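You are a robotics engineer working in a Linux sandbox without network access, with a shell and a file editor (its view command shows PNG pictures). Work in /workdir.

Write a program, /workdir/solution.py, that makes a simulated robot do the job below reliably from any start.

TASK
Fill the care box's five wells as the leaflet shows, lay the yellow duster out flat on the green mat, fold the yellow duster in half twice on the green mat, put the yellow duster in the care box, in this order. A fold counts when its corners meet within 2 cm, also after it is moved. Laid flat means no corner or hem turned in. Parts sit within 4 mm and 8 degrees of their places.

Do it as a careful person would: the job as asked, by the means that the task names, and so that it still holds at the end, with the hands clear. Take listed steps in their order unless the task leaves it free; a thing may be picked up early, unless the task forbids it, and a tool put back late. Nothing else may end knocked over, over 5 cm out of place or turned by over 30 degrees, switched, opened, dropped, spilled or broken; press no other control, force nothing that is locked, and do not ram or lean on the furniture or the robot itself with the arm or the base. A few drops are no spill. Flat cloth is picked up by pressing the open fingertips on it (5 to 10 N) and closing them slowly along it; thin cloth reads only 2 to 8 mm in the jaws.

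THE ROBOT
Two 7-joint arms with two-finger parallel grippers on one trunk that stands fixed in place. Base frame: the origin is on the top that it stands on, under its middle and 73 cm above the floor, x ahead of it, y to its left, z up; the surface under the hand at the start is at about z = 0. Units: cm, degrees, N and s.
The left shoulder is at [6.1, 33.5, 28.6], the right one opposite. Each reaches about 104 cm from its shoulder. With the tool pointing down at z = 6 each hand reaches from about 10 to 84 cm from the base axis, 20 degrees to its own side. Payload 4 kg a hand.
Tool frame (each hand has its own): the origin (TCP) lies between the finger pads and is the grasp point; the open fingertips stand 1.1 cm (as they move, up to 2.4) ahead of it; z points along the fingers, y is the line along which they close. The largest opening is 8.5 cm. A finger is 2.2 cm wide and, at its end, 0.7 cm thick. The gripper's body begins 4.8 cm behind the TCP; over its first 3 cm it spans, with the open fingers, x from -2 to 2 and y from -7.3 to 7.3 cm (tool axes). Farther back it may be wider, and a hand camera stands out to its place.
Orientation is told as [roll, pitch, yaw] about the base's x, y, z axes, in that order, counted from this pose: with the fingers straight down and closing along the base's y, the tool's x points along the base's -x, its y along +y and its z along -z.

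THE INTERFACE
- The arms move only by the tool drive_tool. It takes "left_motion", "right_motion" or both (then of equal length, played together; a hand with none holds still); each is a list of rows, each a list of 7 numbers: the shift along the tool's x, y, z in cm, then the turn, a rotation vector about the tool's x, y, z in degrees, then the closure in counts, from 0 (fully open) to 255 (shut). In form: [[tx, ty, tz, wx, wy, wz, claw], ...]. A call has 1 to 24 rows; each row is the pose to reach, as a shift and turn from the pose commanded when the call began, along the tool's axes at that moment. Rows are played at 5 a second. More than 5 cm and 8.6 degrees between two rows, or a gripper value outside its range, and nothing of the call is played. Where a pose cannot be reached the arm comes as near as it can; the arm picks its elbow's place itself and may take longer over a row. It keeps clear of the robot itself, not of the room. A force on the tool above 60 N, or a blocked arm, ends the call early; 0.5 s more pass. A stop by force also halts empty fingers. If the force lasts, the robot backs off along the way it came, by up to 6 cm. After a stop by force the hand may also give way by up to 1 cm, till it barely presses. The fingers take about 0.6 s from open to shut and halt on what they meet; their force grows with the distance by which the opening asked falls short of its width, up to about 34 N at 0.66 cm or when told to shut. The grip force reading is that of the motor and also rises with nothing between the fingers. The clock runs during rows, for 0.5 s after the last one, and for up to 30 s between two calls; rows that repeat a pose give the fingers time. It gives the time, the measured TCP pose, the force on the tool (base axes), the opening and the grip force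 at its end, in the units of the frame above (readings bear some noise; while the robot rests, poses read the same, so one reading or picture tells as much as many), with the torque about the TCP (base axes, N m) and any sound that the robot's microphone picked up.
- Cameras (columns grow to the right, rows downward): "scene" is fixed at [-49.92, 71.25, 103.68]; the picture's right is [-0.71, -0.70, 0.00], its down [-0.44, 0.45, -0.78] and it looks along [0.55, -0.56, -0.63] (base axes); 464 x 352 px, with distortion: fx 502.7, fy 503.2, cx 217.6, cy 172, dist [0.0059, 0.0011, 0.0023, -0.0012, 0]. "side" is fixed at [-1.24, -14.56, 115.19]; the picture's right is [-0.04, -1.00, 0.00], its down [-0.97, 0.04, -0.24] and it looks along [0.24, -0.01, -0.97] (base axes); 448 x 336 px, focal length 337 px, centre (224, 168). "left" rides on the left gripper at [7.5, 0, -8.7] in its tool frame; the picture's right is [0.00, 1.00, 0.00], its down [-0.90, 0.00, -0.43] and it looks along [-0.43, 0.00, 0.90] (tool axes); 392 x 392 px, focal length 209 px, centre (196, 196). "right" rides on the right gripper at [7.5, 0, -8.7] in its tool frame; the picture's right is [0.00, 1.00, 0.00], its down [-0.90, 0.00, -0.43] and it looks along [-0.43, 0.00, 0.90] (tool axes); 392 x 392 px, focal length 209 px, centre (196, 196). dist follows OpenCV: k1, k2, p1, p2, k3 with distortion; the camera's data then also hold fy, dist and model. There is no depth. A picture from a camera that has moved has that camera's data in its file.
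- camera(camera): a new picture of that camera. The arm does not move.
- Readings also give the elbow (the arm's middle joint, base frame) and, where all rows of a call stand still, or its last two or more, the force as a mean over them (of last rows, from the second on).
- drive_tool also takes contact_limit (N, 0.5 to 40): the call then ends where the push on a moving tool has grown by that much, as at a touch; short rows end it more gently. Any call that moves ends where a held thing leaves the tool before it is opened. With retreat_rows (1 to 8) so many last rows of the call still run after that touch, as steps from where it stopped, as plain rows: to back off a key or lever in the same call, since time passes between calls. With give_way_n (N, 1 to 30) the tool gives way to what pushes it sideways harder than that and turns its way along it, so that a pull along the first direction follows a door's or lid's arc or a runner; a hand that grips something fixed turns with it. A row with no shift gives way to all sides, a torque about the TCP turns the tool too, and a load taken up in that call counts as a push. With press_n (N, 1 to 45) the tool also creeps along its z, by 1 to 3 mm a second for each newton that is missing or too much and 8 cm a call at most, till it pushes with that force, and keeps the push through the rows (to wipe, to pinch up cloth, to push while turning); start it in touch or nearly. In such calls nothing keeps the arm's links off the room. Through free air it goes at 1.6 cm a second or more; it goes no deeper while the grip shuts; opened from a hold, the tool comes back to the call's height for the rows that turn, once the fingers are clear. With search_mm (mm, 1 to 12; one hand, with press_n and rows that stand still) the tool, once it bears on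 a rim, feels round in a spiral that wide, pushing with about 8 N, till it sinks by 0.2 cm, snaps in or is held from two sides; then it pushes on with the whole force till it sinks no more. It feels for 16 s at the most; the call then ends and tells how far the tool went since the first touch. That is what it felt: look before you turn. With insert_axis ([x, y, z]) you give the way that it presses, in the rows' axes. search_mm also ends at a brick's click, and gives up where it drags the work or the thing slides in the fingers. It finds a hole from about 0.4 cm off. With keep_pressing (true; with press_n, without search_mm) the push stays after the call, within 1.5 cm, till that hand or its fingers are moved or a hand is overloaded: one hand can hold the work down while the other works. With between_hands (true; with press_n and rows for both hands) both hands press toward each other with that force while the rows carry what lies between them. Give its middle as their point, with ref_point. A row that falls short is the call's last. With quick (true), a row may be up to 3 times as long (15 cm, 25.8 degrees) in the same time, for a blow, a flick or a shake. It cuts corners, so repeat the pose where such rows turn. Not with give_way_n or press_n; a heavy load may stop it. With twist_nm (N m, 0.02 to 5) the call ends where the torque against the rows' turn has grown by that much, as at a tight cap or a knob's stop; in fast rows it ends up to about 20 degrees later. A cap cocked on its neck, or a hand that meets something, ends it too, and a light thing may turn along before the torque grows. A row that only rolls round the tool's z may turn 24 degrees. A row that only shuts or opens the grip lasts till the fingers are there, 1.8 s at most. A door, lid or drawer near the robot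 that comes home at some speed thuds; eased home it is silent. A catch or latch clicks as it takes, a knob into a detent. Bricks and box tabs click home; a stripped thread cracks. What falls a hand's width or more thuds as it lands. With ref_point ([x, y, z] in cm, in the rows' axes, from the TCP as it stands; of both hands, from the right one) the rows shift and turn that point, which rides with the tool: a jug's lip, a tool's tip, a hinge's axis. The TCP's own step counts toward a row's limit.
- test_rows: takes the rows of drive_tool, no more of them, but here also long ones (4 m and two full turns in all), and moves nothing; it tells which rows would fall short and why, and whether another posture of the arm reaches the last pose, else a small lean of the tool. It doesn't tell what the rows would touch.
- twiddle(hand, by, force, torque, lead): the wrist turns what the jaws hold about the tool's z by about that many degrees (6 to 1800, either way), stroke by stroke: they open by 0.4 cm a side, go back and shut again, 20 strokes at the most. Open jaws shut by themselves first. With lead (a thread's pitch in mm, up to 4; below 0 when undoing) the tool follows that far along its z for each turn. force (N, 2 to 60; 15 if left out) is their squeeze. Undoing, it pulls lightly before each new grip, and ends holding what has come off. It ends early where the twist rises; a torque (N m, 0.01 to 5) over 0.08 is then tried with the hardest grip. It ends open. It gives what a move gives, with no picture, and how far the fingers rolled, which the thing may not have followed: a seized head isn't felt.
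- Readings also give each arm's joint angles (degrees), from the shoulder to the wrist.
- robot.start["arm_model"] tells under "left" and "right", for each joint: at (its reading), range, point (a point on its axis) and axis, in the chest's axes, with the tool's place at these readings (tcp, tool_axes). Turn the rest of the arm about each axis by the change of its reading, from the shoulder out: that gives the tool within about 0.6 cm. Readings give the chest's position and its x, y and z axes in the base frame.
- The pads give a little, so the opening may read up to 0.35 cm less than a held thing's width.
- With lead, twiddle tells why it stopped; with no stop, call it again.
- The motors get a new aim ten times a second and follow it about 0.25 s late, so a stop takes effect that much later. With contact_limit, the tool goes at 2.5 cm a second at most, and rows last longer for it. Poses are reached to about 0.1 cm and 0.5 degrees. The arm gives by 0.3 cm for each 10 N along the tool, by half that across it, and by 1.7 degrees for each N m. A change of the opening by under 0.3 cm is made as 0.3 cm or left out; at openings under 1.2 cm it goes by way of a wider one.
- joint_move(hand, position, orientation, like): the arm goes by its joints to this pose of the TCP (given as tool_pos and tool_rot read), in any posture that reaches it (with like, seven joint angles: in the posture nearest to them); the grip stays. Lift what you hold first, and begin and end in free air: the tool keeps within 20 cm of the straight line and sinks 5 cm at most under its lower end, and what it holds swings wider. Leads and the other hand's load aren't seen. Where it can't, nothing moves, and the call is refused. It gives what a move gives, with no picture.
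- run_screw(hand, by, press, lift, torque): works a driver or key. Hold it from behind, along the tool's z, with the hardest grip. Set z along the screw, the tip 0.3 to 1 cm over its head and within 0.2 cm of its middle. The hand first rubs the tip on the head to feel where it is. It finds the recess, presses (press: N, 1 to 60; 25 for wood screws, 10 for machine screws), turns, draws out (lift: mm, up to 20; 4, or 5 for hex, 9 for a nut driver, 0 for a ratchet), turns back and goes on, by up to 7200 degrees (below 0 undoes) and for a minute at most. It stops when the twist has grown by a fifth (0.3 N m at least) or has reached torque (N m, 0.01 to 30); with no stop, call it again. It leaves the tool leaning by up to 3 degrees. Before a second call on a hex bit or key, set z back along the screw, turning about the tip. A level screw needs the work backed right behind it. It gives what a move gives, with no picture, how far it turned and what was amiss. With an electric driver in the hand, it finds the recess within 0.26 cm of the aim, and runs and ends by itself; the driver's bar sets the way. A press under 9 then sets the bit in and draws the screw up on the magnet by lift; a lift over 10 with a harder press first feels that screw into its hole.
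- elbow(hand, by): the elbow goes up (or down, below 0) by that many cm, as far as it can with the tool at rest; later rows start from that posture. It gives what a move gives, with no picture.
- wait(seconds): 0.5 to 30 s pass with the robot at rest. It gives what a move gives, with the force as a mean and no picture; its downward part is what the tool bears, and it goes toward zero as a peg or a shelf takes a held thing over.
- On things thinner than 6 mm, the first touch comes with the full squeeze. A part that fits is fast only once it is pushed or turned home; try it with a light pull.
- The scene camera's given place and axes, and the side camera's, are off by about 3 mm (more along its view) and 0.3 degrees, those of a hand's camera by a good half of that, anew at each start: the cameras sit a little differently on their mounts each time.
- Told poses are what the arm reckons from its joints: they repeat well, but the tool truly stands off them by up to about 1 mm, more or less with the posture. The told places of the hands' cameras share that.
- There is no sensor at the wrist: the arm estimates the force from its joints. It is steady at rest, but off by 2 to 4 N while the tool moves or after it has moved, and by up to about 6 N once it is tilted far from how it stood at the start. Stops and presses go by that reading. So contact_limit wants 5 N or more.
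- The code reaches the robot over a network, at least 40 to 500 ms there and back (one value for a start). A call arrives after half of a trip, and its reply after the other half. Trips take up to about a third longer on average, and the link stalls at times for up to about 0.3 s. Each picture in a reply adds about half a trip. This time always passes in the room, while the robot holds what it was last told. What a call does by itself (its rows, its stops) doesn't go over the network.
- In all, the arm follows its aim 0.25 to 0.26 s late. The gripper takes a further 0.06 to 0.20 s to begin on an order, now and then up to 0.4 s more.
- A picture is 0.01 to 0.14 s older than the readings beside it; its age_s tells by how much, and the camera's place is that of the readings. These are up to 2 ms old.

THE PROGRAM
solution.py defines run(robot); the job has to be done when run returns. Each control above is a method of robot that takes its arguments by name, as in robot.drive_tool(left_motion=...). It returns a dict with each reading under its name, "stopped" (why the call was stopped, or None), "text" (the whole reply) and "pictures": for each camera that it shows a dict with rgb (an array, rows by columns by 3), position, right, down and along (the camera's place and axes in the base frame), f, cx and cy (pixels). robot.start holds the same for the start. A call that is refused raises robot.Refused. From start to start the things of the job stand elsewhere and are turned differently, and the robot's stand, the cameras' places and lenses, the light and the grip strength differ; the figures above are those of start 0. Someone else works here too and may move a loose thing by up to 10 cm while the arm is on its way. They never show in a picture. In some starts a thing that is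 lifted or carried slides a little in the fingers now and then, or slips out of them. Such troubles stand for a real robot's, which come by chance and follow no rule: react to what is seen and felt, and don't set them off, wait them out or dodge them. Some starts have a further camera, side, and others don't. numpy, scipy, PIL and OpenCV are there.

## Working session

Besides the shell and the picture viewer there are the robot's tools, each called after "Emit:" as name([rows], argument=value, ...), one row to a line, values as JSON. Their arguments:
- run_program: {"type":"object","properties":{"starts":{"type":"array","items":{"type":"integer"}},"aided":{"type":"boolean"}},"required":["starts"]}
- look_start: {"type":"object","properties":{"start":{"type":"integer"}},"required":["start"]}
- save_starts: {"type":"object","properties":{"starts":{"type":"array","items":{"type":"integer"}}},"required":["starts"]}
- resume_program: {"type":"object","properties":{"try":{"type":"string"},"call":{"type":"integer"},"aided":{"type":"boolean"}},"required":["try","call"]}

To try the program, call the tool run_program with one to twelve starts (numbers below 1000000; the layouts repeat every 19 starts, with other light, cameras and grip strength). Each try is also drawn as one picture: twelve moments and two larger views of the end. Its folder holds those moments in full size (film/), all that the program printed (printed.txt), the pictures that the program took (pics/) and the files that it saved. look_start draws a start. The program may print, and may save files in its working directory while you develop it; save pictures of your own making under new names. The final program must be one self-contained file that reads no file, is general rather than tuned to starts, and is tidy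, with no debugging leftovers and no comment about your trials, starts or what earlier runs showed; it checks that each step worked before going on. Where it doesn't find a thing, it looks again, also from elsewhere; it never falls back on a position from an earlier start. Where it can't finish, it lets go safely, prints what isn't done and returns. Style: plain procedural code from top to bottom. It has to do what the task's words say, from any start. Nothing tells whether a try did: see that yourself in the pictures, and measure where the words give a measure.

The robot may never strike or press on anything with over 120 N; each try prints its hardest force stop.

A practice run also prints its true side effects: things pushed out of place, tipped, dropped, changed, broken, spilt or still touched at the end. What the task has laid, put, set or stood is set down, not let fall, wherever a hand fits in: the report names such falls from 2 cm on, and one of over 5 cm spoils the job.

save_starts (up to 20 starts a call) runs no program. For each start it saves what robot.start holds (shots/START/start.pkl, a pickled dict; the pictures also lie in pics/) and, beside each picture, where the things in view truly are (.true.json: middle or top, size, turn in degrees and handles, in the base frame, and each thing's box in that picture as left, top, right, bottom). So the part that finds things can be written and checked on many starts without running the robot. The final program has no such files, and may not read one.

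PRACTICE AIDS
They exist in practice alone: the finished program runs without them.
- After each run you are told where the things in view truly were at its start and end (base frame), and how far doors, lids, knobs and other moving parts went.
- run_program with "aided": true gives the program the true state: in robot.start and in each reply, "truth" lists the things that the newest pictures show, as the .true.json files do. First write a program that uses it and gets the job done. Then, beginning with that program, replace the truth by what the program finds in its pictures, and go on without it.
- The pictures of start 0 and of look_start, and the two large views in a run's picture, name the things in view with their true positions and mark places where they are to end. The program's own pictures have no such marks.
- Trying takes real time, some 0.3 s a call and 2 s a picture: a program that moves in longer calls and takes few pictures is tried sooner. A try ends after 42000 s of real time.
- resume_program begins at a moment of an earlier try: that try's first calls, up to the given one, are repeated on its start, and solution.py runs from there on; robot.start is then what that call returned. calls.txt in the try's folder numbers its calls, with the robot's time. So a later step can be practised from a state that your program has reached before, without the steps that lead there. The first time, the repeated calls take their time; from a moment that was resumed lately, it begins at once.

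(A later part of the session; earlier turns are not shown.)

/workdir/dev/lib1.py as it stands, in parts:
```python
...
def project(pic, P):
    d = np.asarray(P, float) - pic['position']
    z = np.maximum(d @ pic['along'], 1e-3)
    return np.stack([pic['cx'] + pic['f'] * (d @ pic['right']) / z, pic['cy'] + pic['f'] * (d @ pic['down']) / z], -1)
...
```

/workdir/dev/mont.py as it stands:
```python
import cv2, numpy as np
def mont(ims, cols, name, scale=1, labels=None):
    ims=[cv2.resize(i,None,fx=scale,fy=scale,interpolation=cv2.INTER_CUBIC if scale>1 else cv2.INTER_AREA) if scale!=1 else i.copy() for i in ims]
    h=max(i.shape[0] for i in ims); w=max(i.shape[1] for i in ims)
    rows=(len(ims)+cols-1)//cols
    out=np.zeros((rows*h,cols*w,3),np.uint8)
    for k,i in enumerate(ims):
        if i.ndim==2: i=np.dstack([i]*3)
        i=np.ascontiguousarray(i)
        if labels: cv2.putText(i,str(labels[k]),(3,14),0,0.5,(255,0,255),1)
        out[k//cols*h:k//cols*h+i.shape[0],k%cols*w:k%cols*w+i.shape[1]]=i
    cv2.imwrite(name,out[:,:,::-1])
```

View /workdir/v/b.png

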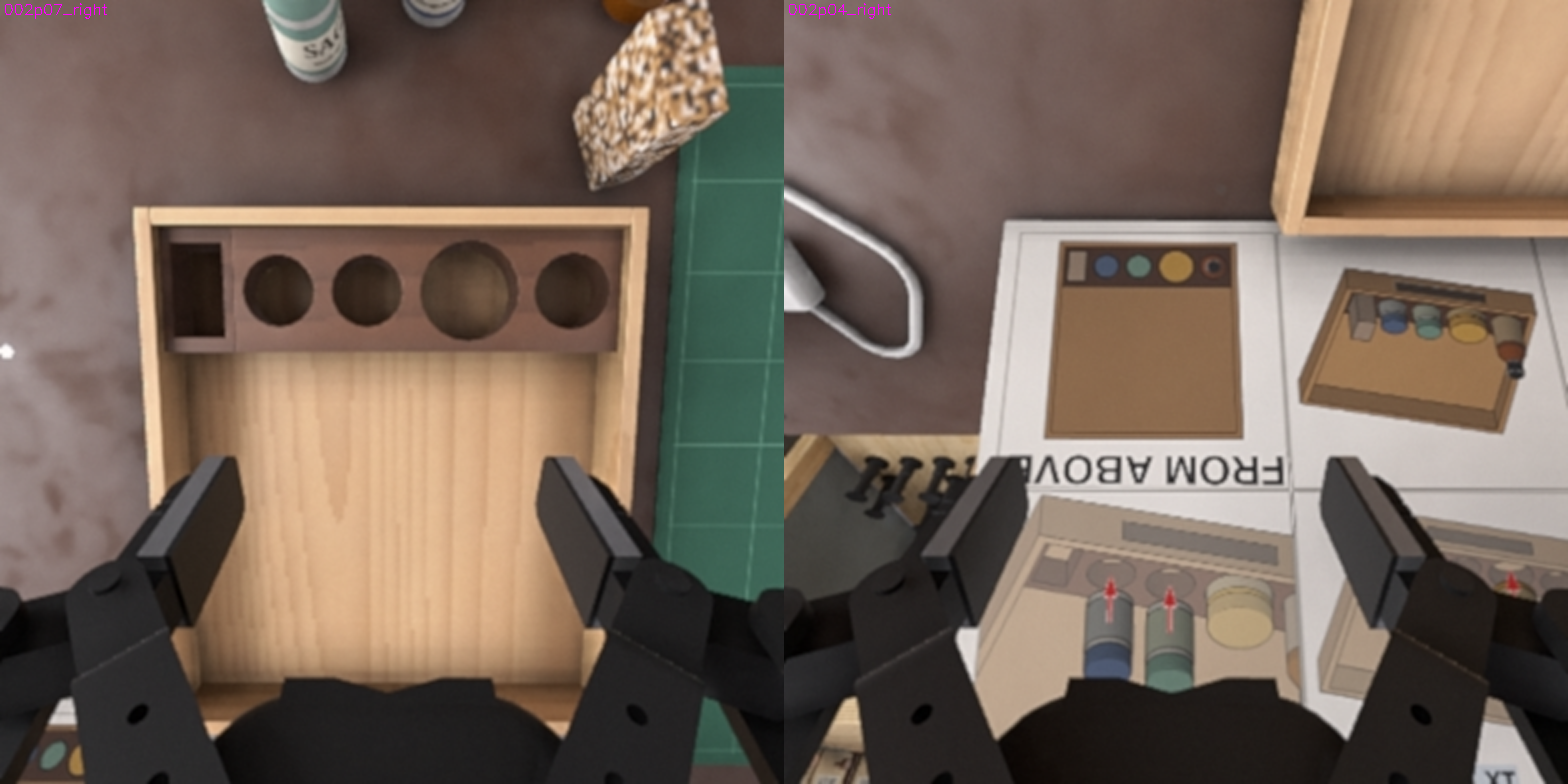

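```bash
cd /workdir; python3 - <<'E'
import sys,glob; sys.path.insert(0,'dev')
exec(open('dev/lib1.py').read())
from mont import mont
F=['runs/002_start0/p07_right.pkl','runs/002_start0/p08_right.pkl']+sorted(glob.glob('runs/*/p*_end.pkl'))
ims=[];lab=[]
for f in F:
    D=pickle.load(open(f,'rb')); pic=D['pic']
    b=[t for t in D['truth'] or [] if t['name']=='care box' and 'centre' in t]
    print(f,pic['position'],pic['along'],b and b[0]['centre'],pic['f'],pic.get('dist'))
    if not b: continue
    c=np.array(b[0]['centre'])
    X,Y=np.meshgrid(np.arange(-4,-16,-.04),np.arange(14,-14,-.04),indexing='ij')
    P=np.stack([X+c[0],Y+c[1],X*0+2.8],-1)
    uv=project(pic,P).astype(np.float32)-.5
    im=cv2.remap(pic['rgb'],uv[...,0],uv[...,1],cv2.INTER_CUBIC)
    im=np.clip(255*(im/255.)**.6,0,255).astype(np.uint8)
    ims.append(im); lab.append(f[5:16]+str(pic['position']-c))
mont(ims[:8],2,'v/a.png',labels=lab)
E
```

```text
runs/002_start0/p07_right.pkl [ 34.  -28.5  24.8] [ 0.1  0.  -1. ] [41.0, -28.5, 1.8] 209.4 None
runs/002_start0/p08_right.pkl [ 21.  -20.   35.8] [ 0.1  0.  -1. ] [41.0, -28.5, 1.8] 209.4 None
runs/007_start7/p11_end.pkl [48.9 13.6 48.1] [-0.4 -0.  -0.9] [41.0, -23.5, 1.8] 209.4 None
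runs/008_start7/p15_end.pkl [ 44.1 -23.5  35. ] [-0.3 -0.  -1. ] [41.0, -23.5, 1.8] 209.4 None
runs/010_start7/p07_end.pkl [ 44.1 -23.2  35. ] [-0.3 -0.  -1. ] [41.0, -23.5, 1.8] 209.4 None
runs/011_start7/p08_end.pkl [ 44.1 -23.3  34.9] [-0.3 -0.  -1. ] [41.0, -23.5, 1.8] 209.4 None
runs/012_start17/p12_end.pkl [ 43.9 -18.3  34.9] [-0.3 -0.  -1. ] [41.0, -18.5, 1.8] 209.4 None
runs/012_start3/p12_end.pkl [ 44.1 -13.7  35.1] [-0.3  0.  -1. ] [41.0, -13.5, 1.8] 209.4 None
runs/012_start4/p12_end.pkl [44.1 -3.2 35.2] [-0.3 -0.  -1. ] [41.0, -3.5, 1.8] 209.4 None
runs/012_start6/p13_end.pkl [ 44.2 -23.3  34.9] [-0.3 -0.  -1. ] [41.0, -23.5, 1.8] 209.4 None
```

View /workdir/v/a.png

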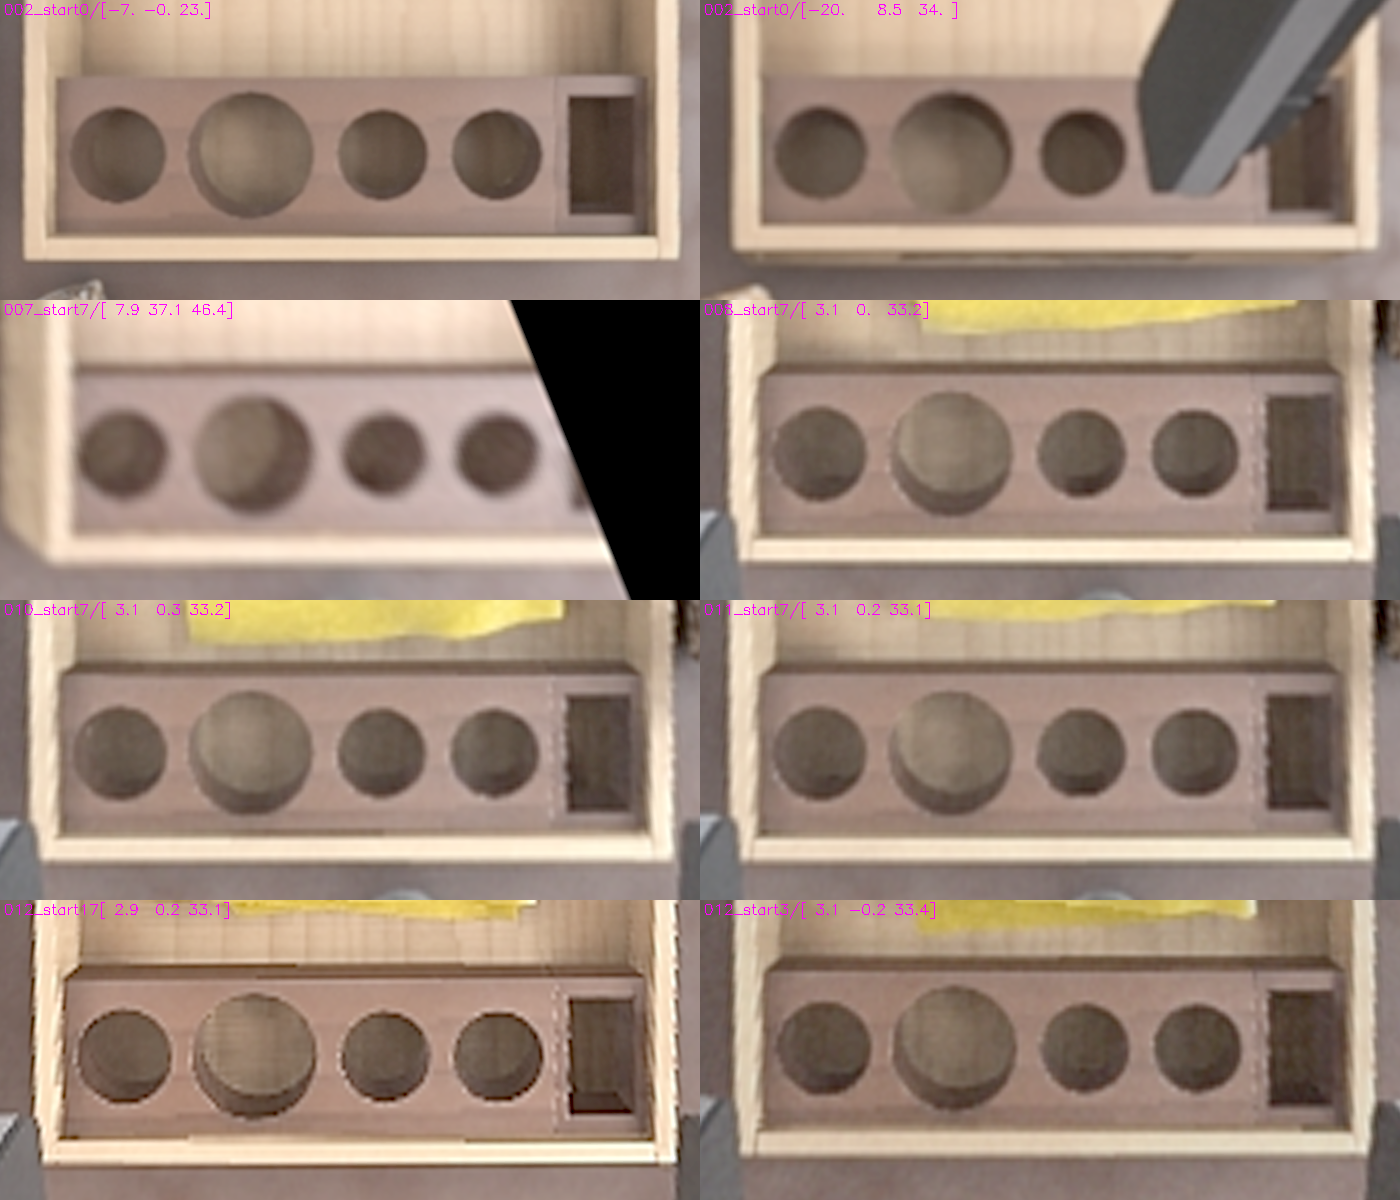

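```bash
cd /workdir; python3 - <<'E'
import json,pickle,numpy as np,sys
sys.path.insert(0,'dev')
from mont import mont
ims=[]
for n,c in ((11,'scene'),(3,'scene'),(10,'scene'),(13,'scene'),(5,'scene'),(15,'scene'),(0,'side'),(17,'side'),(14,'side')):
    st=pickle.load(open(f'shots/{n}/start.pkl','rb'))
    ims.append(st['pictures'][c]['rgb'])
mont(ims,3,'v/a.png',scale=1.1,labels=[11,3,10,13,5,15,0,17,14])
for n in range(19):
    st=pickle.load(open(f'shots/{n}/start.pkl','rb')); p=st['pictures']['side']; print(n,np.round(p['position']),np.round(p['along'],2),round(p['f']),p['rgb'].shape, st['left_tool_pos'],st['right_tool_pos'])
E
```

```text
0 [ -1. -15. 115.] [ 0.24 -0.01 -0.97] 337 (336, 448, 3) [44.35, 12.13, 28.21] [46.13, -28.79, 32.57]
1 [ -4. -22. 116.] [ 0.24  0.15 -0.96] 292 (336, 448, 3) [53.77, 25.59, 24.46] [43.55, -14.86, 27.7]
2 [ 42.  28. 120.] [-0.1  -0.2  -0.98] 288 (336, 448, 3) [44.4, 54.97, 31.29] [37.61, -0.63, 25.56]
3 [  6.  27. 116.] [ 0.15 -0.24 -0.96] 303 (336, 448, 3) [47.06, 41.51, 34.6] [44.82, -10.31, 31.79]
4 [  8.  19. 154.] [ 0.15  0.   -0.99] 462 (336, 448, 3) [37.23, 49.74, 31.82] [37.06, 6.94, 35.08]
5 [  6.  35. 114.] [ 0.2  -0.24 -0.95] 331 (336, 448, 3) [51.28, 53.69, 24.42] [37.38, 4.44, 30.88]
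6 [ 11.   6. 124.] [ 0.02 -0.02 -1.  ] 355 (336, 448, 3) [50.15, 21.0, 29.94] [44.04, -13.16, 31.65]
7 [ -24. -145.  104.] [ 0.31  0.79 -0.54] 462 (336, 448, 3) [41.73, 19.37, 28.99] [43.29, -15.53, 24.85]
8 [-10.  29. 152.] [ 0.32 -0.13 -0.94] 462 (336, 448, 3) [49.04, 42.13, 27.52] [37.54, 1.22, 33.96]
9 [-21.  34. 113.] [ 0.38 -0.25 -0.89] 352 (336, 448, 3) [36.91, 50.67, 32.21] [37.48, 3.62, 29.23]
10 [-10. -74. 111.] [ 0.29  0.64 -0.71] 462 (336, 448, 3) [38.61, 49.45, 35.11] [37.28, 5.5, 33.17]
11 [ -7.  42. 110.] [ 0.28 -0.31 -0.91] 338 (336, 448, 3) [42.46, 46.14, 33.93] [37.6, 0.82, 30.82]
12 [ 21.   9. 120.] [-0.03  0.1  -0.99] 248 (336, 448, 3) [37.84, 54.93, 31.76] [37.31, 4.79, 25.99]
13 [ 17.   8. 114.] [ 0.07 -0.03 -1.  ] 383 (336, 448, 3) [51.51, 27.25, 28.19] [43.27, -15.57, 30.89]
14 [ 48.  13. 116.] [-0.13  0.07 -0.99] 331 (336, 448, 3) [44.96, 60.34, 26.57] [37.41, 4.22, 24.88]
15 [ -6.  24. 111.] [ 0.33 -0.14 -0.94] 346 (336, 448, 3) [43.64, 45.01, 30.0] [37.42, -4.03, 30.62]
16 [ 39.  13. 117.] [-0.09  0.   -1.  ] 273 (336, 448, 3) [43.85, 49.38, 29.55] [37.57, -2.53, 31.58]
17 [  4.  39. 118.] [ 0.2  -0.29 -0.94] 372 (336, 448, 3) [52.12, 46.06, 29.26] [37.48, -3.11, 30.43]
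18 [ 16.  45. 146.] [-0.01 -0.26 -0.97] 413 (336, 448, 3) [51.71, 44.39, 24.76] [45.77, -4.32, 25.67]
```

View /workdir/v/a.png

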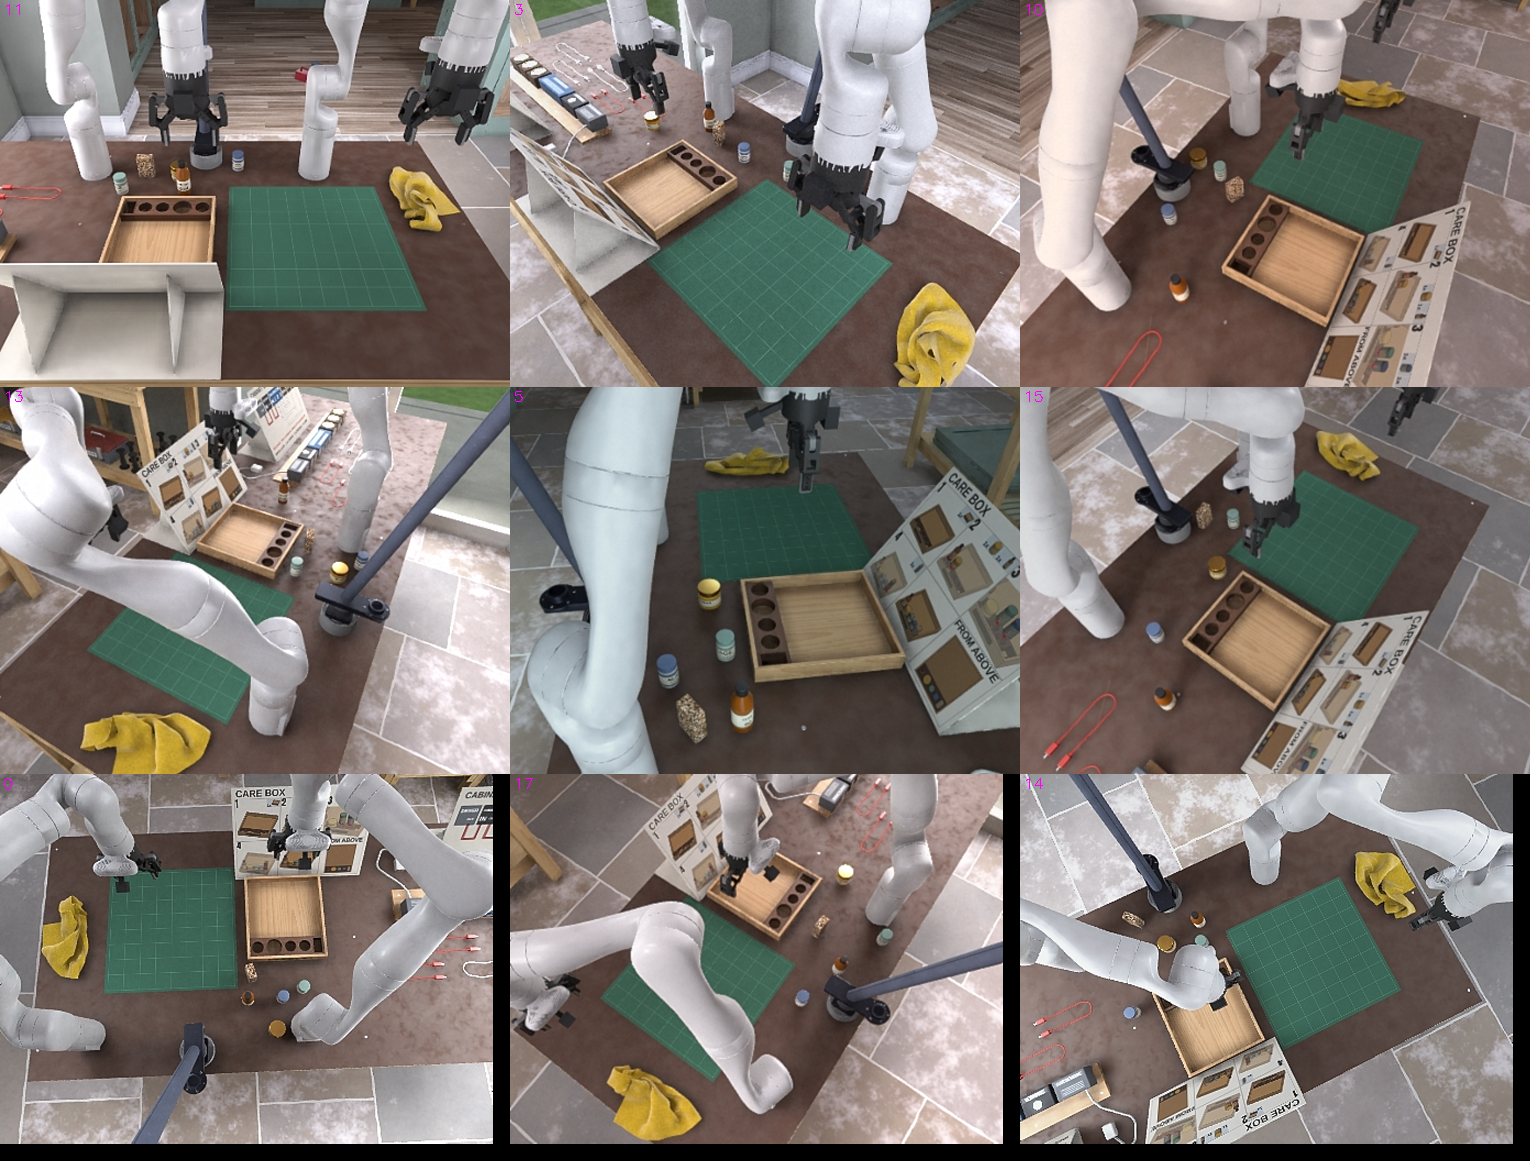

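```bash
cd /workdir; python3 - <<'E'
import json,pickle,numpy as np,sys,cv2
sys.path.insert(0,'dev')
exec(open('dev/lib1.py').read())
from mont import mont
ims=[]
for n,c,box in ((13,'scene',(240,60,464,280)),(15,'scene',(40,0,264,220)),(17,'side',(224,40,448,260)),(10,'scene',(20,20,244,240))):
    st=pickle.load(open(f'shots/{n}/start.pkl','rb')); pic=st['pictures'][c]
    im=cv2.resize(pic['rgb'],None,fx=3,fy=3,interpolation=cv2.INTER_CUBIC)
    def dot(P,col):
        for u in project(pic,np.array(P,float)): cv2.circle(im,(int(u[0]*3),int(u[1]*3)),2,col,-1)
    a=np.radians(np.arange(0,360,20))
    for z in (0,5): dot(np.stack([-3.5+4.2*np.cos(a),4.2*np.sin(a),a*0+z],1),(255,0,0))
    dot([[x,0,10] for x in range(-12,4,2)],(0,255,0))
    dot([[-4-0.5*k,0,10+k] for k in range(0,60,4)],(255,255,0))
    for s in (1,-1):
        for z in (0,15,28.6): dot(np.stack([6+4.6*np.cos(a),33*s+4.6*np.sin(a),a*0+z],1),(255,0,255))
    ims.append(im[box[1]*3:box[3]*3,box[0]*3:box[2]*3])
mont(ims,2,'v/a.png',scale=.8)
E
```

```text
(no output)
```

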